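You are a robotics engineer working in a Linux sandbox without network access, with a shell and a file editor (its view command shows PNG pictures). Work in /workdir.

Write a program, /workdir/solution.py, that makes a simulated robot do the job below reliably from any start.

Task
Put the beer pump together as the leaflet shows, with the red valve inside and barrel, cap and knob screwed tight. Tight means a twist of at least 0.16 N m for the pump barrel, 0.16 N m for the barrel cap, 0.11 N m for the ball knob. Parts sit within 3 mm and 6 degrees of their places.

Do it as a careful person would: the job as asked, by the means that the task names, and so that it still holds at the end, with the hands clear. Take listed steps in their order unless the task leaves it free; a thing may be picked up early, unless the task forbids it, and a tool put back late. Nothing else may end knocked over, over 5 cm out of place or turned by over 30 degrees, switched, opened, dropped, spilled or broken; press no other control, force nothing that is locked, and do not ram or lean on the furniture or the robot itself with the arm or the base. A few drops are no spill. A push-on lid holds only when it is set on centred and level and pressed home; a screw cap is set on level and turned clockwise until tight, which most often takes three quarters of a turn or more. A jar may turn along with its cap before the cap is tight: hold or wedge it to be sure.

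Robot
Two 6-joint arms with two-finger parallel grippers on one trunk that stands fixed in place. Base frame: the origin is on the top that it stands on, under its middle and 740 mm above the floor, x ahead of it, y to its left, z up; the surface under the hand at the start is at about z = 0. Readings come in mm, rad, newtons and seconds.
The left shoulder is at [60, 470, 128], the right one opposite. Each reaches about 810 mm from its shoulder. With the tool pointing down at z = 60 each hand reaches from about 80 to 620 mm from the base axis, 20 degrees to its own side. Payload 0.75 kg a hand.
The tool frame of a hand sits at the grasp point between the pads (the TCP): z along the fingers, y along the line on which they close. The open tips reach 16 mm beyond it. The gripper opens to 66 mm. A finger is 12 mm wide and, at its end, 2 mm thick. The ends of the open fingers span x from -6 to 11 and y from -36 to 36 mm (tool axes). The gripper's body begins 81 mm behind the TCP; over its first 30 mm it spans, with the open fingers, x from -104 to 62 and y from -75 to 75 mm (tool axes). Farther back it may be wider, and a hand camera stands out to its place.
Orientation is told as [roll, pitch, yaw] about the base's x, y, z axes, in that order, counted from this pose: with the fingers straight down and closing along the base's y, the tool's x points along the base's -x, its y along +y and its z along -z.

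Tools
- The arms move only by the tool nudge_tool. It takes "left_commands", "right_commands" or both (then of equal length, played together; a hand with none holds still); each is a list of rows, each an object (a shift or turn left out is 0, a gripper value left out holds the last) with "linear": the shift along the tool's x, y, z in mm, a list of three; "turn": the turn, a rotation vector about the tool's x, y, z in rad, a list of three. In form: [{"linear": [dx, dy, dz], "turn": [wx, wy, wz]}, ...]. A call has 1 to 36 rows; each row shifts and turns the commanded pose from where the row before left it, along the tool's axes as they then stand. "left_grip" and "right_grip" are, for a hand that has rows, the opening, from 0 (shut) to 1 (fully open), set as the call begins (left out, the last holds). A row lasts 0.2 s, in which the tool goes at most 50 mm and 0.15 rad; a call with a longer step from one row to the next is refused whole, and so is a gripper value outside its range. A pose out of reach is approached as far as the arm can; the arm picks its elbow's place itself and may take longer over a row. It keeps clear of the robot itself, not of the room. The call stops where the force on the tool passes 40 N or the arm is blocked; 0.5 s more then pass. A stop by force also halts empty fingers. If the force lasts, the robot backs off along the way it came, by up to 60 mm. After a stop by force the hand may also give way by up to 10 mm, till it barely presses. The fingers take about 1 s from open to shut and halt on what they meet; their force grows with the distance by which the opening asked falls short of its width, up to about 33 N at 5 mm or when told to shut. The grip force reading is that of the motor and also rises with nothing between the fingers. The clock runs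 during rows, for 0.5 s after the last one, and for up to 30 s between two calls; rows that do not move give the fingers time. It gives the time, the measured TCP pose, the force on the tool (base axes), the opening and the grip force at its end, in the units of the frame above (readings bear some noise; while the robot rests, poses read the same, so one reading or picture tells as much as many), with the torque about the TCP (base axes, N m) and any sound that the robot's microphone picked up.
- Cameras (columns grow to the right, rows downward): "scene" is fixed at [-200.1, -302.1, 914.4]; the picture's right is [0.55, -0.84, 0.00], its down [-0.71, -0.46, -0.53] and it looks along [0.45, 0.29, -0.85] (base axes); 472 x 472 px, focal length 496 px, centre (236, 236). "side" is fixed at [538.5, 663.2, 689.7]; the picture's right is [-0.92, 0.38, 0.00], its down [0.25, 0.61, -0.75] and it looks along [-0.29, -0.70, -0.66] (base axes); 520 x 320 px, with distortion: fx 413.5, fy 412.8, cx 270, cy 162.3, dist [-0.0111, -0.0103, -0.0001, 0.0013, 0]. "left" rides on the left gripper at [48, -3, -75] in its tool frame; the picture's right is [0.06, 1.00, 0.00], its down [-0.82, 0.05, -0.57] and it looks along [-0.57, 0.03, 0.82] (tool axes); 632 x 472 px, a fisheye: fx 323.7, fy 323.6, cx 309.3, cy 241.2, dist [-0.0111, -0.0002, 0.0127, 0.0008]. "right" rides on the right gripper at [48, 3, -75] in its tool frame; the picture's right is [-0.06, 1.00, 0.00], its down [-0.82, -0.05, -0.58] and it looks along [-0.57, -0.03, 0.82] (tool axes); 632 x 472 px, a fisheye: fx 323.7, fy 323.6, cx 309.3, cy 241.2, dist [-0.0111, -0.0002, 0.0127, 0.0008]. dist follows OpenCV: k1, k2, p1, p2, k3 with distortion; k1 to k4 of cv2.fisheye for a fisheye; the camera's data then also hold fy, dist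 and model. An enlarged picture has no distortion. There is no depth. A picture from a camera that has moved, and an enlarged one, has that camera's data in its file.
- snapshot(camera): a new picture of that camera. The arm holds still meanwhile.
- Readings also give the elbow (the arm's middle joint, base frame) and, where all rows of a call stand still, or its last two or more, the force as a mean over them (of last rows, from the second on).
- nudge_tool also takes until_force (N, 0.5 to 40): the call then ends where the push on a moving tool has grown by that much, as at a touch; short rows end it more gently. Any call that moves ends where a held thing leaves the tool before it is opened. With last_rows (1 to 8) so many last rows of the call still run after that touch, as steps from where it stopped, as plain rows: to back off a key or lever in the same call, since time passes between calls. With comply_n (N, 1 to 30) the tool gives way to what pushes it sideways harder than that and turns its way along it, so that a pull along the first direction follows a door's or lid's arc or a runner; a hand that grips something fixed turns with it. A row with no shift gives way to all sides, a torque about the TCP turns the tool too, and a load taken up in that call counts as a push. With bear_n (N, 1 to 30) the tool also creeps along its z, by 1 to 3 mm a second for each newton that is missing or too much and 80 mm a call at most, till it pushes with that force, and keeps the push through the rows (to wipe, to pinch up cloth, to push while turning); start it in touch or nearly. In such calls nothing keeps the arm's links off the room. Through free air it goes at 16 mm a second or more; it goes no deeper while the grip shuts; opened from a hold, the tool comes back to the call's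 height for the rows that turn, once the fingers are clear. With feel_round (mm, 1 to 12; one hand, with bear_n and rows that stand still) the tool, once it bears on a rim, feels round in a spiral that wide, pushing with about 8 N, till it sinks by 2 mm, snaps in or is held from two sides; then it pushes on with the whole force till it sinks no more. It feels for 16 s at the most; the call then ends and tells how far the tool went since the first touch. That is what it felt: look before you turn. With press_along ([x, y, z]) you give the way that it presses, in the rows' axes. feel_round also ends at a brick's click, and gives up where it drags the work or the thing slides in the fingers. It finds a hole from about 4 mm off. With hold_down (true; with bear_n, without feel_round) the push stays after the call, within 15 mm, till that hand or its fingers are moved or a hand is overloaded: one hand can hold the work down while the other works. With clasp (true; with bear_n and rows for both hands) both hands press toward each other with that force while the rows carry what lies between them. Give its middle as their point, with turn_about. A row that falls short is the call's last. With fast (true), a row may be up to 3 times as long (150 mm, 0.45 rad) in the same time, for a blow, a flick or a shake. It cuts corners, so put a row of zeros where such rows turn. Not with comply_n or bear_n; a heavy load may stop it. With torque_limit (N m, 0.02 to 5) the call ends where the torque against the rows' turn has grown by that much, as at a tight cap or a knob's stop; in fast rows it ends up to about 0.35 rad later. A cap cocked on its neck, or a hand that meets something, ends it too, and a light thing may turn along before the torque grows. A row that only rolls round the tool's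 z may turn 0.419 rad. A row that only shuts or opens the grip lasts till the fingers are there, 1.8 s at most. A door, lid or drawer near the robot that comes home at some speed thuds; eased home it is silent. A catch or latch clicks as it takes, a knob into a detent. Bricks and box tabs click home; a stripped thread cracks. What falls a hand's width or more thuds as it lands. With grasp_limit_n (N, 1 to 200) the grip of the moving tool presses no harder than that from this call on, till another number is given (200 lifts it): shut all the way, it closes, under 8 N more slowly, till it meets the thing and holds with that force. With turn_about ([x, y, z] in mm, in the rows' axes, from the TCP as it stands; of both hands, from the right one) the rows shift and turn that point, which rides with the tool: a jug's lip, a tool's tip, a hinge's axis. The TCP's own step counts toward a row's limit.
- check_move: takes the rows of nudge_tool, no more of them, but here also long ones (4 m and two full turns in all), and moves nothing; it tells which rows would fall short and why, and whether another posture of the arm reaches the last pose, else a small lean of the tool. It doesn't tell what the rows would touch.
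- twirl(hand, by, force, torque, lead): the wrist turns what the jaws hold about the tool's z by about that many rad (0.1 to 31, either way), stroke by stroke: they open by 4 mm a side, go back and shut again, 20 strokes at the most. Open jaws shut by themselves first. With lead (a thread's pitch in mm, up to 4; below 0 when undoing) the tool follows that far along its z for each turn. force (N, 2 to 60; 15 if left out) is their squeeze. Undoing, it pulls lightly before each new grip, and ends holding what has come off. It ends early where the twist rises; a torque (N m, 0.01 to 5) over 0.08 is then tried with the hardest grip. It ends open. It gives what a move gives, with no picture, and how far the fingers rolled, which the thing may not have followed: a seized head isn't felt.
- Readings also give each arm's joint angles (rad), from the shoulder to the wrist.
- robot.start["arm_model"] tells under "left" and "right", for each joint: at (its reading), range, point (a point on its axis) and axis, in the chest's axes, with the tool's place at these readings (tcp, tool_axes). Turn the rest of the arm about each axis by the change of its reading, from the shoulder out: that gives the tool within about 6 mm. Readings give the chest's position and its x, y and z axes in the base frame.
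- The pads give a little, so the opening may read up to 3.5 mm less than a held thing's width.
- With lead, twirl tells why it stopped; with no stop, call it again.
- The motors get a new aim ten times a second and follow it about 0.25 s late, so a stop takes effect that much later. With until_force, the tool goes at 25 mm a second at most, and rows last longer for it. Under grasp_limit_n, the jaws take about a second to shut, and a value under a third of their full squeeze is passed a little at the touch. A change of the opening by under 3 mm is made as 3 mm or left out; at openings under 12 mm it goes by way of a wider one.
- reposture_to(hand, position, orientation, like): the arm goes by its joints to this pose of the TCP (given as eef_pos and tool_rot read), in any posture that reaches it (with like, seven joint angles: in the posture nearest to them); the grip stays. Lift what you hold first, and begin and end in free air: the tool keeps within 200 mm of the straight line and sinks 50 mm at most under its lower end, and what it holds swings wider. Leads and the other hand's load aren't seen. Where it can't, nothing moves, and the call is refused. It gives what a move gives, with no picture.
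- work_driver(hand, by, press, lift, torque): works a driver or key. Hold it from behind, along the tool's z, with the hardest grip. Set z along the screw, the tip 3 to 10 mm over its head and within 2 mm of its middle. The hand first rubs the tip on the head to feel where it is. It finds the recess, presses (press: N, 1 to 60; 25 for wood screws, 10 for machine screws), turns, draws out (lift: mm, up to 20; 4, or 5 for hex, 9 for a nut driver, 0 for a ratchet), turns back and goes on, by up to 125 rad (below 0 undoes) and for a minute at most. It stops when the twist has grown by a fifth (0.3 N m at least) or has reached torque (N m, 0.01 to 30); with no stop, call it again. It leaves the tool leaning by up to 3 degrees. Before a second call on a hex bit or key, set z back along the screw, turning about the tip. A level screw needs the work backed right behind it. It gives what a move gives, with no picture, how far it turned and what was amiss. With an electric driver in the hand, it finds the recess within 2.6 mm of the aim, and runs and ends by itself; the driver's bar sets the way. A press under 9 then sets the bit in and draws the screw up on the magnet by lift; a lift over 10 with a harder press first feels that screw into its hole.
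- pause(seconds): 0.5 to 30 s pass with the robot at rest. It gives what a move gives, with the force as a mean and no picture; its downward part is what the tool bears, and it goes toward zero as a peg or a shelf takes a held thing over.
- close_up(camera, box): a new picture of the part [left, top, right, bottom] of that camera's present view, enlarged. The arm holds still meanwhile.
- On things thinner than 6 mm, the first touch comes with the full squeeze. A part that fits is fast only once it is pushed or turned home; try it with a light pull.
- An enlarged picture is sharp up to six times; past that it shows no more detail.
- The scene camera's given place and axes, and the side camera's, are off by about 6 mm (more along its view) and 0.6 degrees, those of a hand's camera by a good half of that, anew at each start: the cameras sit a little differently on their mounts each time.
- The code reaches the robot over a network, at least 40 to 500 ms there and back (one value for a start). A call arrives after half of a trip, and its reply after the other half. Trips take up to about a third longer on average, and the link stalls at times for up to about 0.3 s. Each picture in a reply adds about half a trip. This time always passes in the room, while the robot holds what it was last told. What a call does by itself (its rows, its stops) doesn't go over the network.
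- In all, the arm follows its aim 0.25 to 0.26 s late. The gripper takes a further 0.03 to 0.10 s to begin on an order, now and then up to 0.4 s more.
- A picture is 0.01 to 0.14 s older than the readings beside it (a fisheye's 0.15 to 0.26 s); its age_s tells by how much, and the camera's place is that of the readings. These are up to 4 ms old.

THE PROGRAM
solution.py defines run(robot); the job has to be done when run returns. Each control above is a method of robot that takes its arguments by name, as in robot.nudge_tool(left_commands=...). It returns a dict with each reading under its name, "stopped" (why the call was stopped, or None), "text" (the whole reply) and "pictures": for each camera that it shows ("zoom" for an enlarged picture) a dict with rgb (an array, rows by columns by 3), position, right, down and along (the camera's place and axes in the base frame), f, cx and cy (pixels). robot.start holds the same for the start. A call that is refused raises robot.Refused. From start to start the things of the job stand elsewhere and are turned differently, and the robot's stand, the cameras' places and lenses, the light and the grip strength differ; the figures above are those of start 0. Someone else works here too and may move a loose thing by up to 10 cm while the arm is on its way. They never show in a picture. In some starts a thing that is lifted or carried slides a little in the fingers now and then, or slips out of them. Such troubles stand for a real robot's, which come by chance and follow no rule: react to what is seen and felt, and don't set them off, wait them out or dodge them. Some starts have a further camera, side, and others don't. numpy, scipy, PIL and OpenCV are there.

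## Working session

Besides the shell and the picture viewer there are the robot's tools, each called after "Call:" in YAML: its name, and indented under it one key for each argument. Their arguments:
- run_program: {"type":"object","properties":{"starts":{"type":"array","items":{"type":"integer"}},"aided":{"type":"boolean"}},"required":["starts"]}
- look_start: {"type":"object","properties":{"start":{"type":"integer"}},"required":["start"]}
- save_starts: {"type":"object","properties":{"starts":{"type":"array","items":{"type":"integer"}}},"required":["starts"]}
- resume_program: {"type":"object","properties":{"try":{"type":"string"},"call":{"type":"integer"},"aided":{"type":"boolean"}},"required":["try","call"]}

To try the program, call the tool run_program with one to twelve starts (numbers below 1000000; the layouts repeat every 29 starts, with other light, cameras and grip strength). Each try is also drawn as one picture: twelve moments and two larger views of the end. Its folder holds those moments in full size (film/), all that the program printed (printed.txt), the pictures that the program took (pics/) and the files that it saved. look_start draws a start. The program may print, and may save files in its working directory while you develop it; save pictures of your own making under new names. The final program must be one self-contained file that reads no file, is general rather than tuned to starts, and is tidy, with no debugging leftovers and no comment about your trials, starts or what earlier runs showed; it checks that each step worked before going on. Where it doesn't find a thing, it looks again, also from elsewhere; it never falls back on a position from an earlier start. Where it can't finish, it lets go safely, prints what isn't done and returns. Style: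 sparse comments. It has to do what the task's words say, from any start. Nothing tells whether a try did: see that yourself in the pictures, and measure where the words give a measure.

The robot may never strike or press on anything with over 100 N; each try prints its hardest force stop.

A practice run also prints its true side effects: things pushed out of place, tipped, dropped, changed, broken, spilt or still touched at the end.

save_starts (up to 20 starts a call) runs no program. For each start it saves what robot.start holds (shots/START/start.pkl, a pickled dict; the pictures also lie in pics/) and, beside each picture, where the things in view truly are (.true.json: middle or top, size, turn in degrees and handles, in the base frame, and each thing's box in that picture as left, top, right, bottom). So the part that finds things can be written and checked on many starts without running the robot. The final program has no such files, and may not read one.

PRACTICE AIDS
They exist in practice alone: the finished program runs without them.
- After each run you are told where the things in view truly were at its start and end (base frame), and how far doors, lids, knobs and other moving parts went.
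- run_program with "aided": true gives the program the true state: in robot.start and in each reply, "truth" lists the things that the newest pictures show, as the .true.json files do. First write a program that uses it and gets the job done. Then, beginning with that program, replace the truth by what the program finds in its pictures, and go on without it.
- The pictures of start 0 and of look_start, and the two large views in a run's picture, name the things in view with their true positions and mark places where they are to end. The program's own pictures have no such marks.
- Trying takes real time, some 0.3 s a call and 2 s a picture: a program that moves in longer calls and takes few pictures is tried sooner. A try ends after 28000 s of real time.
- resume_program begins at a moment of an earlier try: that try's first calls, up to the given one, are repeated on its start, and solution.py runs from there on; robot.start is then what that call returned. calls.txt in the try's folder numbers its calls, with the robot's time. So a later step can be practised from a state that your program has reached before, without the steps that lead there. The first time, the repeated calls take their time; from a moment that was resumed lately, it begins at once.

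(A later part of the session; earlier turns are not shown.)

```bash
cd /workdir && for s in 17 28 23; do echo == $s; grep '>>' runs/046_start$s/trace.txt | grep 'lower\|line up\|== ck\|Trouble\|held' | sed 's/   >> //; s/\[.0\.[0-9][0-9].,.*.\] \[/[/' | cut -c1-110 | tr '\n' '|' | sed 's/|line up/\nline up/g; s/|== ck/\n== ck/g; s/|held/\nheld/g; s/  lower//g' | cut -c1-260; echo; done
```

```text
== 17
== ck stand call 62 pics 26 cpu 111
held pump body [-0. -0.  0.]
== ck valve call 111 pics 36 cpu 130
held check valve [-0.01 -0.   -0.  ]
line up 0.88 0.82 [ 0.26 -0.22  0.06]| 22 21.9 [-0.99 -0.66]| 17 16.3 [ 0.14 -1.16]| 6 6.1 [0.67 0.37]| -2 0.4 [0.56 0.32]
== ck barrel call 152 pics 39 cpu 135|Trouble: the pump barrel slipped out of the fingers.
== ck barrel call 190 pics 46 cpu 161
held pump barrel [-0.05  0.   -0.05]
held pump barrel [ 0.01 -0.01  0.  ]
held pump barrel [-0. -0. -0.]
line up 0.99 0.62 [-0.41  0.07  0.01]| 32 33.5 [ 1.58 -1.86]| 27 27.3 [0.78 0.24]| 16 18.1 [-1.54 -0.24]| 6.5 7.2 [0.63 0.21]| 2.5 7.2 [ 1.23 -0.9 ]
== ck barrel_on call 261 pics 51 cpu 178
== ck plunger call 356 pics 52 cpu 182
held pump plunger [ 0. -0.  0.]
held pump plunger [-0. -0. -0.]
line up 0.74 0.62 [-0.71 -2.08  0.19]| 117 116.8 [ 0.34 -1.14]| 112 111.7 [ 0.24 -0.2 ]| 101 100.7 [ 0.75 -0.57]| 9 10.7 [-0.39 -1.3 ]| -2 0.2 [ 0.16 -1.99]
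== ck cap call 408 pics 56 cpu 189
held barrel cap [ 0. -0.  0.]
held barrel cap [0.01 0.   0.  ]
line up 0.81 0.66 [-0.9  -0.34  0.31]| 89 90.4 [0.2  0.72]| 84 85.4 [-1.38 -0.07]| 73 73.6 [1.14 0.37]| 30 32.0 [ 0.74 -0.24]
held barrel cap [ 0.07 -0.    0.  ]
line up 0.80 0.57 [ 0.13 -0.11  0.16]| 21 19.6 [-0.94  0.04]| 16 15.7 [1.42 0.73]| 6 6.9 [0.97 0.24]| 2 6.8 [ 0.87 -0.63]
== ck cap_on call 494 pics 61 cpu 203
== ck knob call 594 pics 62 cpu 207
held ball knob [ 0. -0. -0.]
held ball knob [-0. -0. -0.]
line up 0.84 0.70 [-2.74 -2.6   0.4 ]
held ball knob [-0.  0. -0.]
line up 0.95 0.19 [-0.49 -0.78  0.01]| 20 20.7 [-0.84  1.91]| 15 15.2 [0.73 0.82]| 4 8.2 [-0.67  0.07]
== ck knob_on call 675 pics 69 cpu 241|

== 28
== ck stand call 68 pics 30 cpu 145
held pump body [0. 0. 0.]
== ck valve call 123 pics 40 cpu 174
held check valve [-0.02 -0.    0.  ]
held check valve [-0.02  0.    0.  ]
line up 0.91 0.93 [ 0.08 -0.12  0.43]| 22 21.8 [0.26 0.84]| 17 16.5 [-0.79 -0.98]| 6 5.3 [-0.31  0.85]| -2 2.6 [-0.47  0.93]
== ck barrel call 187 pics 45 cpu 189
held pump barrel [-0.01 -0.   -0.02]
held pump barrel [ 0. -0.  0.]
held pump barrel [-0. -0.  0.]
line up 0.76 0.64 [0.1  0.25 0.03]| 32 32.5 [0.94 0.96]| 27 27.0 [ 0.2  -0.43]| 16 16.3 [0.31 0.43]| 6.5 10.2 [2.44 2.9 ]| 2.5 10.1 [2.76 3.85]
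held pump barrel [ 0.02 -0.    0.  ]
line up 0.75 0.54 [-2.21 -2.46 -0.07]| 32 33.9 [0.02 0.62]| 27 26.0 [-0.08  0.75]| 16 15.5 [-0.13 -0.63]| 6.5 10.6 [2.41 1.93]| 2.5 10.5 [2.75 2.92]
held pump barrel [ 0.02 -0.    0.  ]
line up 0.77 0.52 [-1.33 -3.06 -0.02]| 32 30.0 [-0.5  -0.87]| 27 27.1 [ 0.2  -0.44]| 16 16.3 [-1.11  0.41]| 6.5 10.4 [1.51 2.28]| 2.5 10.4 [1.94 2.92]
held pump barrel [0.03 0.   0.  ]
line up 0.73 0.48 [-2.88 -7.69 -0.04]| 32 29.4 [ 1.26 -1.01]| 27 26.3 [ 0.06 -0.6 ]| 16 14.8 [-0.05  0.82]| 6.5 10.7 [4.3  1.17]| 2.5 10.7 [4.69 1.72]
held pump barrel [ 0.05 -0.    0.  ]
line up 0.76 0.49 [-2.07 -6.54 -0.11]| 32 32.6 [0.91 1.36]| 27 26.9 [-0.72  0.17]| 16 15.5 [ 0.37 -0.08]| 6.5 10.9 [3.71 3.27]|Trouble: the pump barrel doesn't go on.
held pump barrel [0.02 0.   0.  ]
== ck barrel call 371 pics 59 cpu 230
held pump barrel [-0.  0.  0.]
held pump barrel [-0. -0. -0.]
line up 0.79 0.64 [-0.02  0.44  0.08]| 32 31.7 [-0.6   0.16]| 27 26.6 [-0.02  0.11]| 16 15.4 [-0.21 -0.35]| 6.5 10.5 [2.28 1.75]| 2.5 10.5 [3.19 2.79]
held pump barrel [ 0.02 -0.    0.  ]
line up 0.81 0.58 [-2.52 -3.77 -0.05]| 32 30.6 [-0.62 -0.01]| 27 26.6 [0.61 1.15]| 16 16.8 [ 0.43 -0.21]| 6.5 10.6 [3.22 2.67]| 2.5 10.7 [3.6  3.37]
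held pump barrel [ 0.04 -0.    0.  ]
line up 0.80 0.57 [-2.45 -3.11 -0.08]| 32 31.0 [ 0.38 -0.09]| 27 26.0 [ 0.23 -0.26]| 16 16.1 [-0.53 -0.  ]| 6.5 10.7 [1.   2.46]| 2.5 10.6 [1.3  3.47]
held pump barrel [ 0.01 -0.    0.  ]
line up 0.85 0.51 [-0.78 -3.46 -0.04]| 32 30.9 [-0.41  1.18]| 27 26.5 [-0.37 -0.85]| 16 16.2 [2.21 0.93]| 6.5 10.8 [4.78 1.87]
held pump barrel [ 0.02 -0.    0.  ]
line up 0.87 0.50 [-0.09 -4.02 -0.05]| 32 31.8 [ 0.93 -0.86]| 27 26.7 [-0.34  0.38]| 16 15.5 [-0.45  1.44]| 6.5 11.1 [3.69 3.96]|Trouble: the pump barrel doesn't go on.
held pump barrel [-0.    0.01 -0.  ]
== ck barrel call 525 pics 71 cpu 258
held pump barrel [ 0.   -0.01  0.  ]
held pump barrel [-0. -0.  0.]
line up 0.79 0.62 [-0.28  0.24 -0.03]| 32 30.8 [-0.56  1.54]| 27 26.7 [ 1.19 -0.13]| 16 16.9 [ 0.79 -0.58]| 6.5 10.6 [2.77 1.95]| 2.5 10.6 [3.28 2.47]
held pump barrel [ 0.02 -0.    0.  ]
line up 0.82 0.58 [-1.6  -1.66 -0.07]| 32 30.7 [-1.05  0.55]| 27 27.6 [-0.49  1.14]| 16 15.0 [-0.56 -0.34]| 6.5 10.4 [2.64 0.87]| 2.5 10.2 [3.25 2.12]
held pump barrel [ 0. -0.  0.]
line up 0.81 0.56 [-1.33 -4.68 -0.05]| 32 31.3 [ 0.08 -0.22]| 27 26.2 [-0.32 -0.37]| 16 15.1 [-1.06 -0.13]| 6.5 10.3 [0.95 2.29]| 2.5 10.2 [1.38 3.43]
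held pump barrel [ 0.01 -0.    0.  ]
line up 0.81 0.55 [-1.99 -4.48 -0.06]| 32 31.7 [-0.51  0.6 ]| 27 26.4 [-0.78 -0.25]| 16 15.7 [-0.54  0.28]| 6.5 10.4 [3.48 0.7 ]| 2.5 10.3 [4.07 1.82]
held pump barrel [ 0.01 -0.    0.  ]
line up 0.79 0.53 [-1.76 -2.85 -0.03]| 32 31.5 [-0.1   1.45]| 27 25.2 [0.47 1.11]| 16 15.1 [0.43 0.53]| 6.5 10.6 [3.96 2.98]| 2.5 10.6 [5.68 4.61]|Trouble: the pump barrel doesn't go on.
held pump barrel [0.03 0.   0.  ]
== ck barrel call 684 pics 83 cpu 285
held pump barrel [0. 0. 0.]
held pump barrel [-0. -0. -0.]
line up 0.79 0.63 [-0.2   0.11 -0.04]| 32 30.7 [1.17 1.08]| 27 27.3 [-0.05 -0.04]| 16 14.6 [-0.15 -0.4 ]| 6.5 10.4 [3.58 2.44]| 2.5 10.2 [4.25 3.93]
held pump barrel [ 0.04 -0.    0.  ]
line up 0.81 0.56 [-1.21 -3.54 -0.06]| 32 30.4 [-0.62  0.36]| 27 27.5 [-0.1   1.03]| 16 16.4 [ 0.46 -1.07]| 6.5 10.4 [2.82 2.25]| 2.5 10.3 [3.53 3.32]
held pump barrel [ 0.03 -0.    0.  ]
line up 0.85 0.50 [-2.78 -4.07 -0.07]| 32 30.4 [0.87 0.4 ]| 27 27.1 [ 0.76 -0.22]| 16 16.7 [-1.25  0.54]| 6.5 10.6 [1.83 2.19]| 2.5 10.5 [2.3  2.94]
held pump barrel [ 0.05 -0.    0.  ]
line up 0.83 0.50 [-2.   -6.38 -0.04]| 32 31.1 [-0.61 -0.05]| 27 27.6 [-0.24  0.14]| 16 15.6 [ 0.64 -1.23]| 6.5 14.9 [5.3  3.57]
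held pump barrel [ 0.04 -0.    0.01]
line up 0.90 0.48 [-2.06 -4.12 -0.04]|Trouble: the pump barrel doesn't go on.|

== 23
== ck stand call 55 pics 24 cpu 101
held pump body [ 0. -0. -0.]
== ck valve call 107 pics 34 cpu 120
held check valve [-0.04 -0.    0.  ]
line up 0.91 0.88 [ 0.1  -0.28  0.05]| 22 20.4 [-0.84  0.9 ]| 17 16.6 [ 0.05 -1.02]| 6 5.8 [-0.22  0.1 ]| -2 2.6 [ 0.21 -0.71]
== ck barrel call 144 pics 37 cpu 124
held pump barrel [ 0.    0.   -0.01]
held pump barrel [-0.01 -0.   -0.01]
held pump barrel [ 0. -0.  0.]
held pump barrel [0. 0. 0.]
line up 0.95 0.61 [0.02 0.26 0.01]| 32 29.5 [-0.93 -0.77]| 27 28.6 [1.13 0.13]| 16 15.2 [ 0.09 -0.21]| 6.5 6.6 [-1.09 -1.56]| 2.5 6.7 [-0.5  -1.48]
== ck barrel_on call 258 pics 44 cpu 155
== ck plunger call 334 pics 45 cpu 158
held pump plunger [0.02 0.   0.  ]
held pump plunger [ 0. -0.  0.]
line up 0.79 0.72 [0.19 1.74 0.11]| 117 117.8 [ 1.64 -0.04]| 112 112.6 [0.72 0.25]| 101 101.0 [-0.11 -0.73]| 9 11.1 [ 0.11 -0.82]| -2 0.1 [-0.18 -1.91]
== ck cap call 384 pics 49 cpu 165
held barrel cap [ 0.04 -0.    0.01]
held barrel cap [0. 0. 0.]
line up 0.81 0.66 [-0.2  -0.4   0.23]| 89 88.7 [-0.41  0.75]| 84 81.8 [0.29 0.4 ]| 73 71.6 [-0.04 -0.77]| 30 28.2 [-0.27 -0.39]
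held barrel cap [-0.  0.  0.]
line up 0.82 0.53 [ 0.03  0.33 -0.25]| 21 20.7 [-0.34  0.88]| 16 15.5 [ 0.58 -0.52]| 6 6.5 [-0.42 -0.12]| 2 6.2 [-0.   -0.43]
== ck cap_on call 462 pics 57 cpu 191
== ck knob call 541 pics 58 cpu 195
held ball knob [ 0.    0.01 -0.  ]
held ball knob [-0. -0.  0.]
line up 0.91 0.72 [-0.64 -0.12  0.51]
held ball knob [-0. -0.  0.]
line up 0.73 0.29 [-0.35 -0.43 -0.05]| 20 20.9 [ 1.11 -2.92]| 15 14.7 [ 0.64 -1.64]| 4 8.6 [-0.12 -0.99]
== ck knob_on call 611 pics 63 cpu 209|
```

```bash
cd /workdir && grep -n 'close camera\|== ck\|lower\|line up' runs/046_start28/trace.txt | sed -n 28,60p | cut -c1-120; cat ovs.py; awk '/== ck barrel call 187/,0' runs/046_start28/trace.txt | sed -n 30,95p | cut -c1-150
```

```text
175:112 close camera=right box=[256, 33, 406, 191] t=None pic 37
179:115 close camera=right box=[218, 79, 384, 234] t=None pic 38
183:118 close camera=right box=[151, 59, 335, 223] t=None pic 39
188:122 close camera=right box=[177, 56, 375, 231] t=None pic 40
191:   >> == ck valve call 123 pics 40 cpu 174
198:127 close camera=left box=[259, 104, 369, 209] t=None pic 41
212:138 close camera=left box=[240, 137, 391, 287] t=None pic 42
232:154 close camera=right box=[254, 112, 359, 213] t=None pic 43
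246:165 close camera=right box=[178, 13, 430, 268] t=None pic 44
248:   >> line up 0.91 0.93 [ 0.08 -0.12  0.43]
257:   >>   lower 22 21.8 [0.26 0.84]
260:   >>   lower 17 16.5 [-0.79 -0.98]
263:   >>   lower 6 5.3 [-0.31  0.85]
266:   >>   lower -2 2.6 [-0.47  0.93]
275:186 close camera=left box=[219, 77, 295, 147] t=None pic 45
279:   >> == ck barrel call 187 pics 45 cpu 189
284:190 close camera=left box=[232, 29, 406, 250] t=None pic 46
298:201 close camera=left box=[141, 0, 511, 360] t=None pic 47
316:215 close camera=right box=[230, 75, 382, 250] t=None pic 48
333:229 close camera=right box=[186, 81, 419, 363] t=None pic 49
338:232 close camera=right box=[203, 28, 405, 350] t=None pic 50
340:   >> line up 0.76 0.64 [0.1  0.25 0.03]
357:   >>   lower 32 32.5 [0.94 0.96]
360:   >>   lower 27 27.0 [ 0.2  -0.43]
363:   >>   lower 16 16.3 [0.31 0.43]
366:   >>   lower 6.5 10.2 [2.44 2.9 ]
369:   >>   lower 2.5 10.1 [2.76 3.85]
372:259 close camera=right box=[204, 38, 404, 348] t=None pic 51
374:   >> line up 0.75 0.54 [-2.21 -2.46 -0.07]
381:   >>   lower 32 33.9 [0.02 0.62]
384:   >>   lower 27 26.0 [-0.08  0.75]
387:   >>   lower 16 15.5 [-0.13 -0.63]
390:   >>   lower 6.5 10.6 [2.41 1.93]
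exec(open('/workdir/dev.py').read())
# usage: ovs.py run "start:pic,start:pic" [scale]
ims=[]
for it in sys.argv[2].split(','):
    s,p=it.split(':'); im=cv2.imread(f'/workdir/runs/{sys.argv[1]}_start{s}/ov{int(p):03d}.jpg'); 
    if im is not None: ims.append(label(im,'s'+s,48))
sc=float(sys.argv[3]) if len(sys.argv)>3 else .7
sheet(ims,min(len(ims),int(1900/(632*sc))),scale=sc)
209 nudge left=1 left_grip=0.909 t=530.9 | l p [202.2   1.6  76.6] z [-40.4 -11.2] F [-1.3  1.2 -1.2] tw -0.03 q6 1.09 w 60.0
210 pause seconds=0.7 t=532.3 | l p [202.3   1.4  76.8] z [-40.4 -11.2] F [-2.   2.9 -1.4] tw -0.02 q6 1.09 w 60.0
211 nudge left=7 t=534.4 | l p [256.7  16.7 132.2] z [-39.9 -11.4] F [-5.7  5.5 -1.1] tw -0.06 q6 1.16 w 60.0
212 nudge left=18 left_grip=1.0 t=538.8 | l p [150.1 349.4 301.3] z [ 10.6 -13.6] F [ 1.5 -0.4  2.2] tw -0.00 q6 0.05 w 66.0
   >> go left [ 0.08 -0.61  1.32] 0.010
213 nudge right=14 right_grip=0.894 t=542.3 | r p [200.1   0.2 166.5] z [0.1 0. ] F [0.9 0.2 1.3] tw 0.03 q6 1.28 w 59.0
   >> go right [-0.46 -0.49 -0.55] 0.003
214 pause seconds=0.7 t=543.7 | r p [200.1   0.3 165.4] z [-0.  -0.1] F [ 0.  -0.7  0.8] tw 0.02 q6 1.28 w 59.0
215 close camera=right box=[230, 75, 382, 250] t=None pic 48
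   >> inspect pump barrel 0.62 1.00 [0.32 0.26 0.24]
216 nudge right=2 t=545.3 | r p [200.3   0.3 144.1] z [ 0.1 -0.1] F [0.  0.8 0.9] tw -0.01 q6 1.28 w 59.0
217 nudge right=4 t=546.8 | r p [201.8   0.7 112.1] z [-0.1 -0.1] F [-0.1  0.2  1.2] tw 0.04 q6 1.28 w 59.0
218 pause seconds=0.7 t=548.1 | r p [202.    0.6 111.7] z [-0.1 -0.1] F [-0.2  0.4  1.7] tw -0.01 q6 1.28 w 59.0
219 nudge right=1 t=549.0 | r p [201.9   0.5 106.2] z [-0.   0.1] F [0.9 0.3 1.6] tw -0.06 q6 1.28 w 59.0
220 pause seconds=0.7 t=550.3 | r p [201.8   0.5 105.9] z [-0.   0.1] F [0.8 1.  1.5] tw -0.05 q6 1.28 w 59.0
221 nudge right=1 t=551.2 | r p [201.8   0.5 107.2] z [-0.1 -0.1] F [-1.7 -5.1 -1.5] tw -0.04 q6 1.28 w 59.0
222 pause seconds=0.7 t=552.5 | r p [201.7   0.7 107.4] z [-0.1 -0.1] F [-1.4 -5.3 -0.9] tw -0.05 q6 1.28 w 59.0
223 nudge right=1 right_grip=0.0 t=553.8 | r p [202.6   1.4 107.2] z [-0.  -0.3] F [-0.7 -5.1  0. ] tw 0.00 q6 1.27 w 36.3
224 pause seconds=0.7 t=555.1 | r p [202.6   1.4 107.3] z [ 0.1 -0.3] F [-1.2 -5.5 -0.2] tw -0.06 q6 1.27 w 36.3
   >> close right pump barrel width 36.3 [-1.35  0.71  0.75]
225 nudge right=6 t=557.0 | r p [202.3   1.1 141.5] z [-0.2 -1.1] F [-0.3  0.1 -4.1] tw -0.06 q6 1.28 w 36.3
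226 nudge right=36 t=565.1 | r p [ 192.8 -210.4  272.2] z [-0.1 -0.1] F [1.2 3.7 0.3] tw -0.03 q6 -2.69 w 36.3
227 nudge right=2 t=566.3 | r p [ 196.7 -203.2  220.3] z [-0.2  0.1] F [ 0.6 -0.4 -0.3] tw -0.02 q6 -2.70 w 36.3
   >> go right [-0.6   1.4   0.02] 0.004
228 pause seconds=0.7 t=567.6 | r p [ 196.9 -203.4  219.9] z [-0.1  0. ] F [ 0.1 -0.4 -0.1] tw 0.01 q6 -2.70 w 36.3
229 close camera=right box=[186, 81, 419, 363] t=None pic 49
   >> held pump barrel ['0.74', '0.73', '0.73', '0.35', '0.22', '0.19', '0.15', '0.41', '0.34', '0.25', '0.35'] [ 1.66  0.42 -4.14] [ 0. -0.  0.]
230 nudge right=3 t=571.0 | r p [ 226.7 -145.5  214.8] z [-0.2 -0.4] F [-1.6 -3.6 -3.1] tw -0.01 q6 -2.69 w 36.3
   >> go right [-1.29 -2.24 -1.37] 0.009
231 pause seconds=0.7 t=572.4 | r p [ 227.  -145.1  215.1] z [-0.2 -0.2] F [-2.  -3.6 -3.2] tw 0.04 q6 -2.69 w 36.3
232 close camera=right box=[203, 28, 405, 350] t=None pic 50
   >> held pump barrel ['0.76', '0.76', '0.76', '0.50', '0.31', '0.20', '0.21', '0.46', '0.41', '0.27', '0.41'] [0.07 0.18 0.01] [-0. -0.  0.]
   >> line up 0.76 0.64 [0.1  0.25 0.03]
233 nudge right=1 t=575.6 | r p [ 227.9 -143.1  213.7] z [-0.1 -0.1] F [-2.2 -3.4 -3.7] tw -0.07 q6 -2.69 w 36.3
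234 pause seconds=0.7 t=576.9 | r p [ 228.1 -142.9  213.8] z [-0.1 -0.1] F [-2.2 -3.3 -2.7] tw -0.06 q6 -2.69 w 36.3
235 nudge right=1 t=577.8 | r p [ 228.4 -141.6  211.4] z [-0.1  0.4] F [ 2.   5.3 -0.6] tw -0.04 q6 -2.69 w 36.3
236 pause seconds=0.7 t=579.1 | r p [ 228.8 -141.8  211.4] z [-0.   0.4] F [ 1.6  4.5 -0.3] tw -0.04 q6 -2.69 w 36.3
237 nudge right=1 t=580.0 | r p [ 227.9 -143.9  210.8] z [-0.4 -0.2] F [-0.5  2.6 -2.9] tw -0.07 q6 -2.69 w 36.3
238 pause seconds=0.7 t=581.3 | r p [ 227.8 -144.1  211. ] z [-0.4 -0.2] F [ 0.2  1.6 -1.9] tw -0.08 q6 -2.69 w 36.3
239 nudge right=1 t=582.2 | r p [ 228.4 -143.5  210.8] z [-0.3  0.2] F [ 0.5  2.1 -1.5] tw -0.05 q6 -2.69 w 36.3
240 pause seconds=0.7 t=583.6 | r p [ 228.8 -143.4  211. ] z [-0.2  0.2] F [ 0.8  1.8 -1.6] tw -0.03 q6 -2.69 w 36.3
241 nudge right=1 t=584.5 | r p [ 228.8 -143.5  211. ] z [-0.2  0.2] F [ 0.8  2.2 -1.7] tw -0.01 q6 -2.69 w 36.3
242 pause seconds=0.7 t=585.8 | r p [ 228.9 -143.5  211.1] z [-0.2  0.3] F [ 0.5  1.9 -1.6] tw 0.00 q6 -2.69 w 36.2
243 nudge right=1 t=586.7 | r p [ 228.9 -143.5  211.2] z [-0.2  0.3] F [ 0.9  1.3 -1.5] tw -0.04 q6 -2.69 w 36.2
244 pause seconds=0.7 t=588.0 | r p [ 228.9 -143.5  211.3] z [-0.2  0.3] F [ 0.7  1.8 -1.3] tw -0.03 q6 -2.70 w 36.2
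245 nudge right=1 t=588.9 | r p [ 228.3 -143.   211.5] z [-0.5  0.4] F [ 2.3  3.4 -0.9] tw -0.05 q6 -2.69 w 36.2
246 pause seconds=0.7 t=590.2 | r p [ 228.1 -143.   211.5] z [-0.5  0.5] F [ 1.2  2.9 -0.9] tw -0.01 q6 -2.70 w 36.2
247 nudge right=3 t=591.5 | r p [ 229.3 -142.9  207.8] z [-0.3  0.7] F [0.6 3.3 0.5] tw -0.05 q6 -2.70 w 36.2
248 pause seconds=0.7 t=592.9 | r p [ 229.3 -143.1  207.6] z [-0.3  0.7] F [ 1.2  3.5 -0.3] tw -0.05 q6 -2.70 w 36.2
   >>   lower 32 32.5 [0.94 0.96]
249 nudge right=3 t=594.1 | r p [ 228.8 -144.   202.1] z [-0.4  0.5] F [3.7 4.6 0.2] tw 0.02 q6 -2.70 w 36.2
250 pause seconds=0.7 t=595.4 | r p [ 228.6 -144.1  202.1] z [-0.4  0.5] F [ 2.6  4.3 -0.1] tw 0.03 q6 -2.70 w 36.2
   >>   lower 27 27.0 [ 0.2  -0.43]
251 nudge right=4 t=596.9 | r p [ 228.7 -143.9  191.7] z [-0.2  0.9] F [ 0.5  0.8 -0.5] tw 0.07 q6 -2.70 w 36.2
252 pause seconds=0.7 t=598.2 | r p [ 228.6 -143.9  191.4] z [-0.3  0.8] F [0.5 0.5 0.1] tw 0.05 q6 -2.70 w 36.2
   >>   lower 16 16.3 [0.31 0.43]
253 nudge right=4 t=599.7 | r p [ 229.8 -142.7  185.3] z [0.2 1.5] F [2.4 2.7 7.5] tw 0.02 q6 -2.70 w 36.3
254 pause seconds=0.7 t=601.0 | r p [ 229.7 -142.6  185.3] z [0.2 1.5] F [1.4 2.  8.2] tw -0.00 q6 -2.70 w 36.3
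   >>   lower 6.5 10.2 [2.44 2.9 ]
255 nudge right=4 t=602.5 | r p [ 229.7 -142.4  185.1] z [0.4 1.9] F [ 1.  -1.2 13.1] tw 0.03 q6 -2.70 w 36.3
256 pause seconds=0.7 t=603.9 | r p [ 229.7 -142.4  185.1] z [0.4 1.9] F [ 0.4 -0.  13.2] tw 0.02 q6 -2.70 w 36.3
   >>   lower 2.5 10.1 [2.76 3.85]
257 nudge right=5 t=605.5 | r p [ 229.3 -142.1  214.2] z [0.2 1.9] F [ 0.2  0.3 -3.6] tw 0.02 q6 -2.70 w 36.3
258 pause seconds=0.7 t=606.9 | r p [ 229.7 -141.5  215.6] z [0.3 2. ] F [ 0.2 -0.3 -3.5] tw 0.01 q6 -2.70 w 36.3
259 close camera=right box=[204, 38, 404, 348] t=None pic 51
   >> held pump barrel ['0.57', '0.59', '0.58', '0.47', '0.40', '0.18', '0.16', '0.38', '0.44', '0.31', '0.40'] [-1.75  0.21 -0.28] [ 0.02 -0.    0.  
```

```bash
cd /workdir && python ovs.py 046 "28:44,28:45,28:49,28:50,28:51,28:52" 1.0; ls runs/046_start28 | head -20; ls runs/046_start28/film
```

```text
calls.txt
ck_barrel.pkl
ck_stand.pkl
ck_valve.pkl
film
film.png
moves.pkl
ov001.jpg
ov002.jpg
ov003.jpg
ov004.jpg
ov005.jpg
ov006.jpg
ov007.jpg
ov008.jpg
ov009.jpg
ov010.jpg
ov011.jpg
ov012.jpg
ov013.jpg
00_0s.png
01_61s.png
02_98s.png
03_164s.png
04_246s.png
05_361s.png
06_460s.png
07_630s.png
08_866s.png
09_1121s.png
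10_1243s.png
11_1403s.png
```

View /workdir/v/a.png

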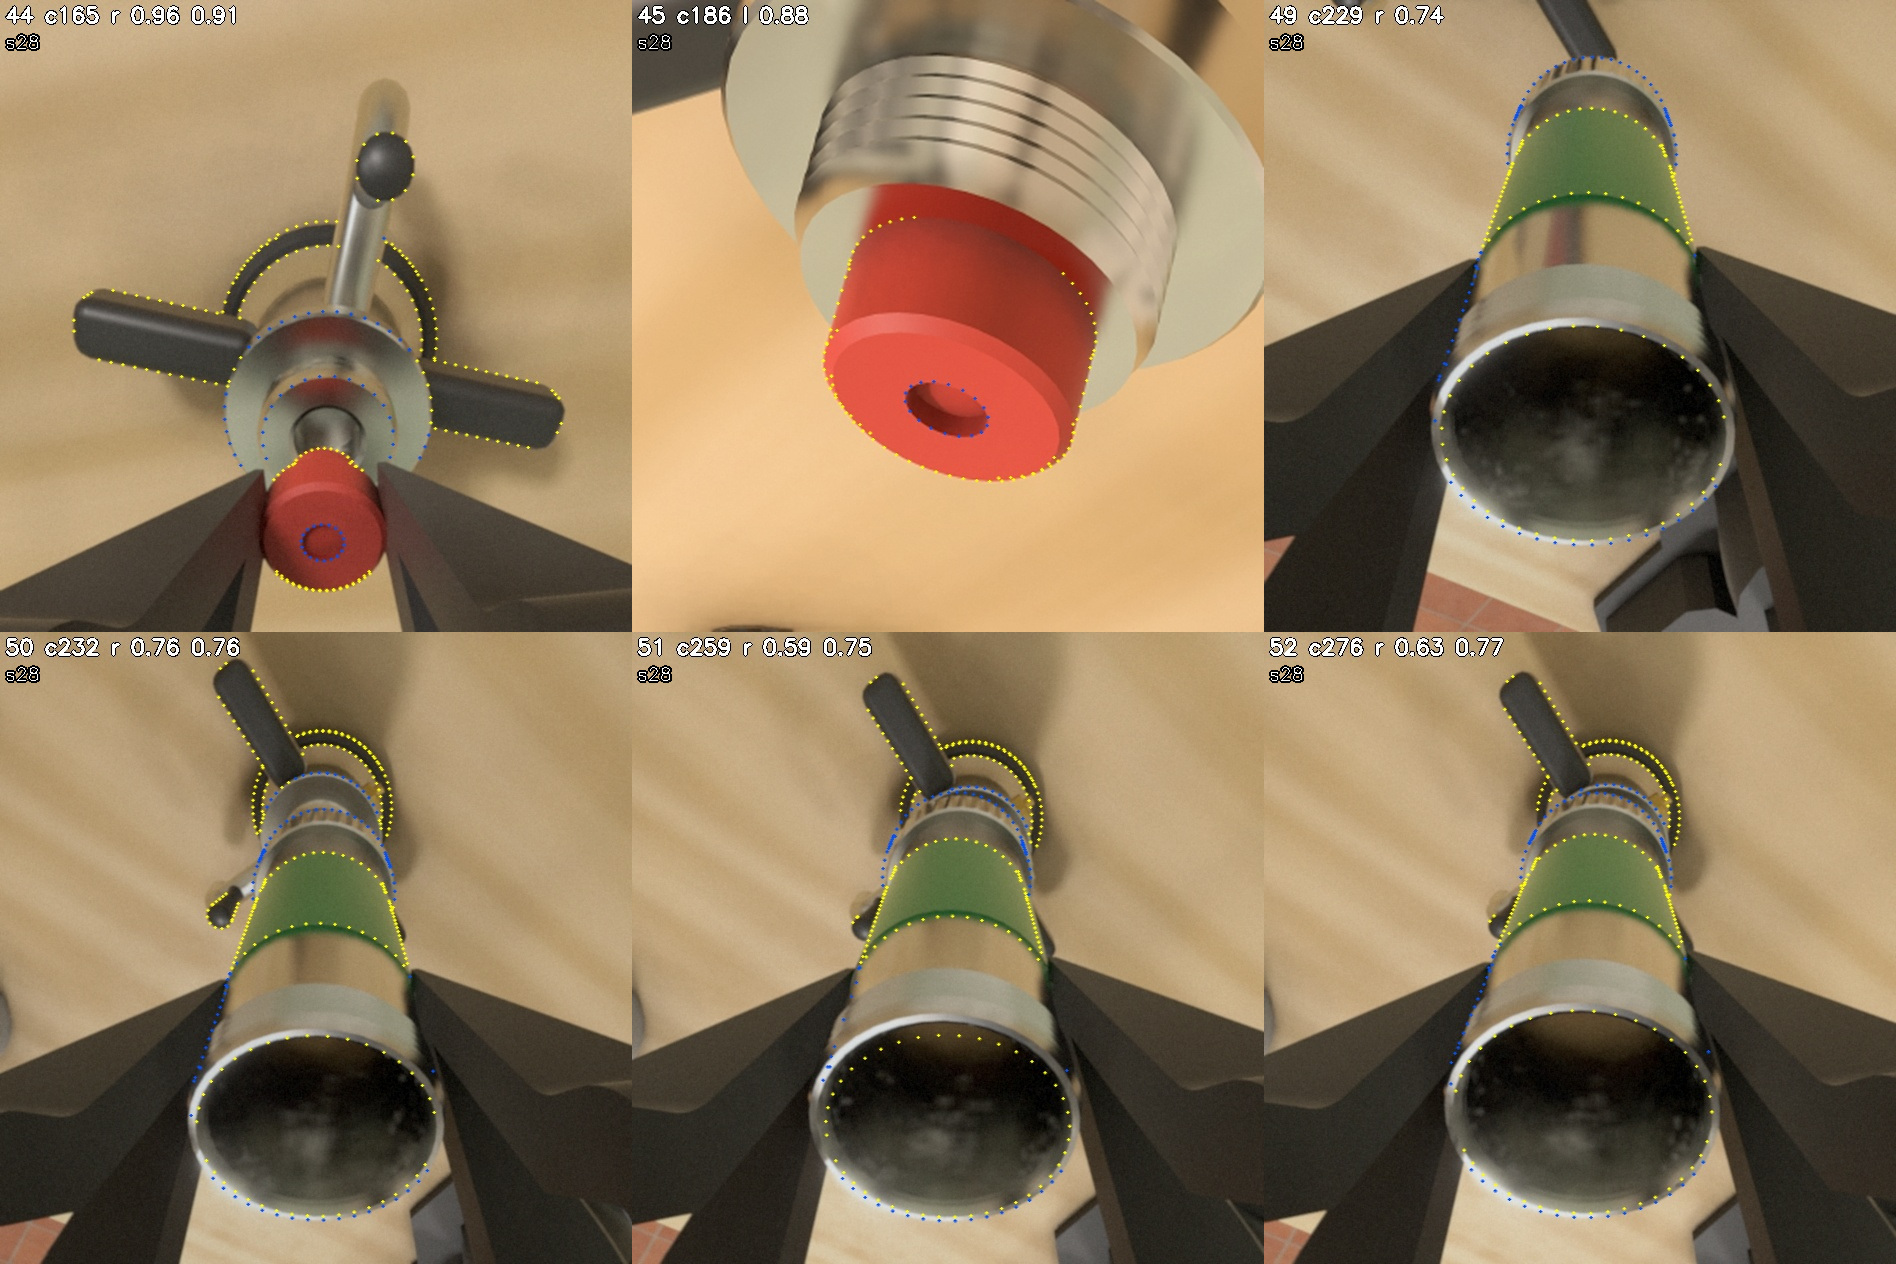

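```bash
cd /workdir && tail -12 runs/046_start28/trace.txt | cut -c1-170; cat dev.py; cat /tmp/rec.py; grep '>> cal' runs/046_start28/trace.txt | tail -3 | cut -c1-200; for d in runs/039_* runs/046_*; do echo $(basename $d) V $(awk '/== ck valve call/,/== ck barrel call/' $d/trace.txt | grep 'lower -2' | awk '{print $4}') B $(grep 'lower 2.5' $d/trace.txt | awk '{print $4}' | head -4) P $(awk '/== ck plunger call/,/== ck cap call/' $d/trace.txt | grep 'lower -2' | awk '{print $4}') C $(grep 'lower 2 ' $d/trace.txt | awk '{print $4}') K $(grep 'lower 4 ' $d/trace.txt | awk '{print $4}') ; done
```

```text
781 pause seconds=0.7 t=1396.0 | r p [ 198.7 -209.2  190.9] z [6.3 6. ] F [-0.6 -3.1 17.4] tw 0.06 q6 -2.71 w 36.2
   >>   lower 6.5 14.9 [5.3  3.57]
782 nudge right=5 t=1397.9 | r p [ 198.  -210.4  216. ] z [6.3 5.9] F [ 0.2 -0.2 -3.8] tw -0.05 q6 -2.71 w 36.2
783 pause seconds=0.7 t=1399.2 | r p [ 198.  -210.3  216.3] z [6.3 6. ] F [ 0.6  0.2 -3.6] tw -0.07 q6 -2.71 w 36.2
784 close camera=right box=[202, 65, 404, 342] t=None pic 90
   >> held pump barrel ['0.46', '0.42', '0.59', '0.66', '0.60', '0.31', '0.32', '0.16', '0.52', '0.13', '0.53'] [-4.97  0.15  2.79] [ 0.04 -0.    0.01]
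   >> line up 0.90 0.48 [-2.06 -4.12 -0.04]
785 nudge right=2 t=1402.9 | r p [ 197.1 -212.5  219.5] z [6.2 5.7] F [-0.1 -0.5 -3.4] tw 0.02 q6 -2.71 w 36.2
   >> Trouble: the pump barrel doesn't go on.
   >> END calls 785 pics 90 cpu 302
   >> CUT
   >> rss 186
import pickle,glob,os,sys,json,time
np_=__import__('numpy'); np_.set_printoptions(precision=2,suppress=True,linewidth=200)
for f in sorted(glob.glob('/workdir/src/*.py')): exec(compile(open(f).read(),f,'exec'))
def draw(view,shape,pose,im=None,gamma=1,r=18):
    if im is None: im=(255*(view.rgb[...,::-1]/255.)**gamma).astype(np.uint8).copy()
    s=Sight(view,shape,pose)
    for p,k,ok in zip(s.px,s.known,s.seen):
        if ok: cv2.circle(im,tuple(int(x) for x in np.round(p*16)),r,(0,255,255) if k else (255,80,0),-1,cv2.LINE_AA,4)
    return im
def sheet(ims,cols,out='/workdir/v/a.png',scale=1):
    h=max(i.shape[0] for i in ims); w=max(i.shape[1] for i in ims)
    S=np.zeros((-(-len(ims)//cols)*h,cols*w,3),np.uint8)
    for k,i in enumerate(ims): S[(k//cols)*h:(k//cols)*h+i.shape[0],(k%cols)*w:(k%cols)*w+i.shape[1]]=i
    if scale!=1: S=cv2.resize(S,None,fx=scale,fy=scale,interpolation=cv2.INTER_AREA)
    cv2.imwrite(out,S)
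def label(im,t,y=22):
    cv2.putText(im,str(t),(5,y),0,0.6,(0,0,0),4);cv2.putText(im,str(t),(5,y),0,0.6,(255,255,255),1); return im
class Still:
    Refused=ValueError
    def __init__(s,n): s.start=pickle.load(open(f'/workdir/shots/{n}/start.pkl','rb'))
def truth(n):
    T={}
    for f in glob.glob(f'/workdir/shots/{n}/pics/*.true.json'):
        for t in json.load(open(f))['things']: T[t['name']]=t
    return T
def true_pose(p,T):
    t=T.get({"pump body":"beer pump body"}.get(p.name,p.name))
    if not t: return None
    c=vec(*t['centre']); yaw=np.radians(t['yaw']); tilt=np.radians(t['tilt'])
    if p.name=='pump body':
        R=about(2,yaw+np.pi/2); return Pose(c*(1,1,0)+R@vec(17,0,0),R)
    R=about(2,yaw)@about(1,tilt); return Pose(c-R[:,2]*p.length/2,R)
def true_leaflet(T):
    t=T['leaflet']; return Pose(vec(*t['centre'])*(1,1,0),about(2,np.radians(t['yaw']+90)))
exec(open('/workdir/dev.py').read())
def recs(run):
    for f in sorted(glob.glob(f'/workdir/runs/{run}/rec*.pkl')):
        yield int(f[-7:-4]), pickle.load(open(f,'rb'))
def rec(run,k): return pickle.load(open(f'/workdir/runs/{run}/rec{k:03d}.pkl','rb'))
def view_from(d):
    v=View(d['pic'],Pose(*d['at'])); v.front=d['front'].astype(float); return v
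def stand_pic(run):
    for l in open(f'/workdir/runs/{run}/trace.txt'):
        if '== ck stand' in l: return int(l.split('pics')[1].split()[0])
def held_recs(runs):
    P=make_parts(); nr={len(p.shape.rings):p for p in P}
    out=[]
    for run in runs:
        lines=open(f'/workdir/runs/{run}/trace.txt').read().split('\n'); pic=0
        for i,l in enumerate(lines):
            if ' pic ' in l and not l.startswith('   >>'): pic=int(l.split(' pic ')[1].split()[0])
            if l.startswith('   >> held'):
                name=' '.join(l.split()[2:4]); lu=lines[i+1].startswith('   >> line up')
                out.append((run,pic,name,lu,l[6:]+(' || '+lines[i+1][6:] if lu else '')))
    return out
def assembled(name):
    P=make_parts(); b=P[0]
    for p in P[2:]:
        if p.name==name: return b,p
        b.take_on(p)
    return b,b
RUNS=['032_start%d'%s for s in (1,2,3,4,5,7,8,10,11,12,18)]
def pose_of(d,held=None):
    for at,n,floor,pose,share in d['fits'][::-1]:
        if held is None or (norm(at[0])<100)==held: return Pose(*at),Pose(*pose)
def tagged(runs,tag):
    out=[]
    for run in runs:
        pic=0
        for l in open(f'/workdir/runs/{run}/trace.txt').read().split('\n'):
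            if ' pic ' in l and not l.startswith('   >>'): pic=int(l.split(' pic ')[1].split()[0])
            if l.startswith('   >> '+tag): out.append((run,pic,l[6:]))
    return out
def side(v,pose,zc,half=25,n=600,marks=()):
    g=np.linspace(-half,half,n); x,y=np.meshgrid(g,g)
    e=v.at.p-pose.at(zc); f=unit(e-(e@pose.z)*pose.z); r=np.cross(pose.z,f)
    up=np.cross(unit(e),r)
    X=pose.at(zc)+x[...,None]*r-y[...,None]*up
    im=(255*(sample(v.rgb,v.project(X))[...,::-1]/255.)**.7).astype(np.uint8)
    for rr,z in marks:
        for a in np.linspace(0,6.283,24,endpoint=False):
            P=pose.at(z)+rr*(np.cos(a)*r+np.sin(a)*f); d=P-v.at.p
            Y=v.at.p+d*((-e)@unit(e))/(d@unit(e))-pose.at(zc)
            cv2.circle(im,(int(16*((Y@r)/half+1)*(n-1)/2),int(16*(1-(Y@up)/half)*(n-1)/2)),20,(0,255,255),-1,cv2.LINE_AA,4)
    return label(im,'el %.0f'%np.degrees(np.arcsin(unit(e)@pose.z)))
   >> cal [3. 1. 2. 1. 1. 3. 3. 2. 2. 2. 3. 1. 2. 2. 1. 2. 2. 1. 2. 2. 1. 2. 2. 1. 3. 5.]
   >> cal [3. 1. 2. 1. 1. 3. 3. 2. 2. 2. 2. 1. 2. 2. 1. 2. 2. 1. 2. 2. 1. 2. 2. 1. 3. 5. 1. 2.]
   >> cal [3. 1. 2. 1. 1. 3. 3. 2. 2. 2. 2. 1. 2. 2. 1. 2. 3. 1. 2. 2. 2. 2. 3. 1. 3. 5. 1. 2. 1. 2.]
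039_start15 V 2.9 B 7.7 P -0.0 C 6.9 K 8.2
039_start17 V -0.1 B 8.1 P 2.4 C 6.0 K 8.4
039_start19 V 3.3 B 7.5 P 0.4 C 6.5 K 8.2
039_start21 V 1.6 B 9.7 7.5 P 1.3 C 6.4 K 8.5
039_start22 V 1.8 B 7.2 P -1.7 C 6.2 K 11.2 8.1
039_start23 V 1.2 B 8.0 P -1.8 C 6.0 K 11.4 7.3
039_start24 V 2.2 B 7.8 P -0.1 C 6.1 K 9.1
039_start25 V 1.8 B 7.2 P 0.6 C 6.2 K 9.2
039_start26 V -0.1 B 7.3 P -0.8 C 6.1 K 8.0
039_start27 V 2.9 B 8.0 P -0.0 C 6.8 K 8.2
039_start28 V 2.8 B 10.5 10.9 8.8 P 2.9 C 9.1 9.6 9.2 8.4 K 13.5 13.5 10.1
046_start17 V 0.4 B 7.2 P 0.2 C 6.8 K 8.2
046_start23 V 2.6 B 6.7 P 0.1 C 6.2 K 8.6
046_start28 V 2.6 B 10.1 10.5 10.4 10.7 P C K
```

```bash
cd /workdir && sed -n 95,310p src/b_fit.py
```

```text
# ---------------------------------------------------------------- shapes and their edges

AIR, PLAIN, RED, GREEN, BLACK, SHADE, MIRROR, WHITE = range(8)


class Shape:
    """A solid made of turned pieces, rods, balls and rounded bars; its edge points lie `grain` apart."""

    def __init__(self, grain=2.5):
        self.solids, self.rings, self.rods, self.balls = [], [], [], []
        self.grain, self.floor = grain, -1.0

    def turned(self, stuff, outline, bore=0.0, rings=None, sides=True):
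        o = np.array(outline, float)
        zs = o[:, 1] + 1e-4 * np.arange(len(o))

        def inside(X, e):
            r, z = np.hypot(X[..., 0], X[..., 1]), X[..., 2]
            reach = np.minimum(np.interp(z - e, zs, o[:, 0]), np.interp(z + e, zs, o[:, 0]))
            return (z > zs[0] + e) & (z < zs[-1] - e) & (r < reach - e) & (r > (bore + e if bore else -1))
        wide = o[:, 0].max()
        self.solids.append((stuff, inside, vec(-wide, -wide, zs[0]), vec(wide, wide, zs[-1])))
        self.rings += [(r, z * UP, False) for r, z in (o if rings is None else o[list(rings)])]
        if sides:
            self.rods += [(a[1] * UP, b[1] * UP, a[0], b[0]) for a, b in zip(o, o[1:]) if b[1] - a[1] > 2.5]
        return self

    def crease(self, *rings):
        self.rings += [(r, z * UP, True) for r, z in rings]
        return self

    def rod(self, stuff, a, b, ra, rb, edges=True):
        a, b = vec(*a), vec(*b)

        def inside(X, e):
            t = np.clip((X - a) @ (b - a) / ((b - a) @ (b - a)), 0, 1)
            return np.linalg.norm(X - a - t[..., None] * (b - a), axis=-1) < ra + (rb - ra) * t - e
        self.solids.append((stuff, inside, np.minimum(a - ra, b - rb), np.maximum(a + ra, b + rb)))
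        if edges:
            self.rods.append((a, b, ra, rb))
        return self

    def ball(self, stuff, c, r):
        c = vec(*c)
        self.solids.append((stuff, lambda X, e: np.linalg.norm(X - c, axis=-1) < r - e, c - r, c + r))
        self.balls.append((c, r))
        return self

    def bar(self, stuff, c, half, r):
        c, core = vec(*c), vec(*half) - r
        self.solids.append((stuff, lambda X, e: np.linalg.norm(np.maximum(np.abs(X - c) - core, 0), axis=-1) < r - e,
                            c - half, c + half))
        for k in range(3):
            for s in ((1, 1), (1, -1), (-1, 1), (-1, -1)):
                self.rods.append((c + core * np.insert(s, k, -1), c + core * np.insert(s, k, 1), r, r))
        return self

    def joined(self, other, d):
        out = Shape(self.grain)
        out.solids = self.solids + [(stuff, lambda X, e, inside=inside: inside(X - d, e), low + d, high + d)
                                    for stuff, inside, low, high in other.solids]
        out.rings = self.rings + [(r, c + d, crease) for r, c, crease in other.rings]
        out.rods = self.rods + [(a + d, b + d, ra, rb) for a, b, ra, rb in other.rods]
        out.balls = self.balls + [(c + d, r) for c, r in other.balls]
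        return out

    def above(self, floor):
        out = copy.copy(self)
        out.floor = floor
        return out

    def circle(self, r, c, F=np.eye(3)):
        a = np.linspace(0, 2 * np.pi, max(int(6.3 * r / self.grain), 12), endpoint=False)
        return c + np.c_[r * np.cos(a), r * np.sin(a), 0 * a] @ F.T, np.c_[-np.sin(a), np.cos(a), 0 * a] @ F.T

    def outline(self, eye):
        """Candidate edge points as seen from eye: places, tangents and whether each is a crease."""
        pieces = [(*self.circle(r, c), crease) for r, c, crease in self.rings]
        for a, b, ra, rb in self.rods:
            u, n = unit(b - a), max(int(norm(b - a) / self.grain), 2)
            along = (eye - a) @ u
            out = eye - a - along * u
            c = (ra + (rb - ra) * along / norm(b - a)) / (norm(out) + 1e-6)
            for s in (1, -1) if abs(c) < 1 else ():
                w = c * unit(out) + s * np.sqrt(1 - c * c) * np.cross(u, unit(out))
                run = b - a + (rb - ra) * w
                pieces.append((a + ra * w + (np.arange(n)[:, None] + 0.5) / n * run, np.tile(unit(run), (n, 1)), False))
        for c, r in self.balls:
            k = min(r / norm(eye - c), 1.0)
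            pieces.append((*self.circle(r * np.sqrt(1 - k * k), c + r * k * unit(eye - c), swing(UP, eye - c)), False))
        X, T, C = zip(*pieces)
        return np.concatenate(X), np.concatenate(T), np.repeat(C, [len(x) for x in X])

    def first_hit(self, X, toward, steps, e):
        stuff = np.zeros((len(X), len(steps)), np.uint8)
        slope = 1 / np.where(np.abs(toward) < 1e-9, 1e-9, toward)
        for s, inside, low, high in self.solids:
            a, b = (low - X) * slope, (high - X) * slope
            near, far = np.minimum(a, b).max(1), np.maximum(a, b).min(1)
            rows = np.nonzero(near < far)[0]
            i, k = np.nonzero((steps > near[rows, None]) & (steps < far[rows, None]))
            hit = inside(X[rows[i]] + steps[k, None] * toward[rows[i]], e)
            stuff[rows[i[hit]], k[hit]] = s
        return stuff[np.arange(len(X)), np.argmax(stuff > 0, 1)]

    def edges(self, eye):
        """The visible edges: place, sideways direction, foreshortening, and the stuff on either side."""
        X, T, C = self.outline(eye)
        toward = unit(eye - X)
        far = np.r_[np.arange(240, 24, -4.0), np.arange(24, 4, -1.0), np.arange(4, -0.1, -0.5)]
        free = self.first_hit(X, toward, far, 0.2) == AIR
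        span = np.linalg.norm(np.cross(T, toward), axis=1)
        i = np.nonzero(free & (span > 0.2) & (X[:, 2] > self.floor))[0]
        N = unit(np.cross(T[i], toward[i]))
        plus, minus = (self.first_hit(X[i] + s * 0.6 * N, toward[i], np.r_[far, -far[-2::-1]], 0.0) for s in (1, -1))
        use = (plus != minus) | C[i]
        return X[i][use], N[use], span[i][use], plus[use], minus[use]


def contrast(plus, minus):
    """For each edge, the mix of tones that rises across it; all zero where the way isn't known."""
    out = np.zeros((len(plus), 3))
    top, s = np.maximum(plus, minus), np.where(plus > minus, 1.0, -1.0)
    for stuff, channel, sign in ((SHADE, 0, 1), (BLACK, 0, 1), (GREEN, 1, -1), (RED, 1, 1), (WHITE, 2, 1)):
        m = (top == stuff) & (plus != minus)
        out[m, channel] = sign * s[m]
    return out


class Sight:
    """The edges of one shape in one view."""

    def __init__(self, view, shape, pose):
        self.view = view
        self.X, self.N, span, plus, minus = shape.edges(pose.inv()(view.at.p))
        self.mix = contrast(plus, minus)
        self.known = self.mix.any(1)
        self.worth = np.where(self.known, 1.0, 0.4) * span
        self.distance = np.linalg.norm(pose(self.X) - view.at.p, axis=1)
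        self.place(pose)
        # Black hardly shows on black, or against the black robot behind it.
        backdrop = (np.minimum(plus, minus) == AIR) & ~view.shows(self.px)
        self.due = self.worth * np.where((np.maximum(plus, minus) == BLACK) & ((plus == minus) | backdrop), 0.25, 1)

    def place(self, pose):
        self.px = self.view.project(pose(self.X))
        d = self.view.project(pose(self.X + 0.1 * self.N)) - self.px
        self.n = unit(d)
        self.seen = self.view.shows(self.px, self.distance)
        self.per_mm = 10 * float(np.median(np.linalg.norm(d[self.seen], axis=1))) if self.seen.any() else 1.0

    def strength(self, px, gap=1.0):
        """How well each edge shows if it lies at px (edges, places, 2)."""
        n = self.n[:, None] * gap
        d = sample(self.view.tones, px + n) - sample(self.view.tones, px - n)
        s = np.where(self.known[:, None], (d * self.mix[:, None]).sum(2), 0.7 * np.linalg.norm(d, axis=2))
        return np.where(self.view.shows(px, self.distance[:, None]), s, 0)

    def best_shift(self, reach):
        """The shift in the picture, up to reach mm, that lays the edges best, and how well it does."""
        best, reach = np.zeros(2), reach * self.per_mm
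        step = max(reach / 12, 1.0)
        while True:
            g = np.arange(-round(reach / step), round(reach / step) + 1) * step
            S = best + np.stack(np.meshgrid(g, g), -1).reshape(-1, 2)
            score = self.worth @ np.clip(self.strength(self.px[:, None] + S, step), -0.1, 0.3)
            best = S[np.argmax(score)]
            if step <= 1.5:
                return best, score.max()
            reach, step = 1.5 * step, max(step / 3, 1.0)

    def search(self, reach):
        """Each edge's offset along its normal, and the weight that it earns."""
        step = 0.5 if reach < 8 else 1.0
        t = np.arange(-np.ceil(reach) - 1, np.ceil(reach) + 1.1, step)
        s = self.strength(self.px[:, None] + t[None, :, None] * self.n[:, None])
        peak = (s[:, 1:-1] >= s[:, :-2]) & (s[:, 1:-1] > s[:, 2:])
        k = np.argmax(np.where(peak, s[:, 1:-1], -1) * np.exp(-0.7 * (t[1:-1] / reach) ** 2), 1) + 1
        i = np.arange(len(k))
        a, b, c = s[i, k - 1], s[i, k], s[i, k + 1]
        off = t[k] + step * np.clip(0.5 * (a - c) / np.minimum(a - 2 * b + c, -1e-6), -0.5, 0.5)
        return off, np.clip((b - 0.025) / 0.06, 0, 1) * peak[i, k - 1] * self.seen


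# info: about the pose's shift and turn; shown: the part of the edges that is in sight;
# share: the part of those that was found; score: their length, less some of those not found.
Fit = namedtuple("Fit", "pose info shown share score")


def fit(view, shape, pose, loose, shift=0.0, reach=3.0):
    """Lays the shape's edges on the picture's. loose: how far the pose may be off (shift, turn)."""
    hold, prior = np.diag(1 / np.square(loose)), pose
    for it, part in enumerate((None, 1, 1, 0.7, 0.5, 0.35, 0.25, 0.15, 0.1, 0.1)):
        if it in (0, 2, 6):
            s = Sight(view, shape, pose)
        s.place(pose)
        if s.seen.sum() < 8:
            return Fit(prior, np.zeros((6, 6)), 0.0, 0.0, 0.0)
        if part is None:
            off, w, r = s.n @ s.best_shift(shift)[0], s.seen * 1.0, 6.0
        else:
            r = max(reach * part * s.per_mm, 2.0)
            off, w = s.search(r)
        J = np.stack([((view.project(nudged(pose, e * np.eye(6)[k])(s.X)) - s.px) * s.n).sum(1) / e
                      for k, e in enumerate((0.05, 0.05, 0.05, 5e-4, 5e-4, 5e-4))], 1)
        d, pull = np.zeros(6), -hold @ offset(pose, prior)
        for _ in range(5):
            k = w * s.worth / (1 + ((off - J @ d) / (0.35 * r)) ** 2) / (1.2 + 0.25 * r + 0.12 * s.per_mm) ** 2
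            info = J.T @ (J * k[:, None])
            d = np.linalg.solve(info + hold, pull + J.T @ (k * off))
        pose = nudged(pose, d)
    total = s.due @ s.seen
    good = s.due @ ((w > 0.25) & (np.abs(off - J @ d) < 1.0 + 0.2 * s.per_mm))
    return Fit(pose, info, total / s.due.sum(), good / total, (good - 0.5 * (total - good)) * shape.grain)
```

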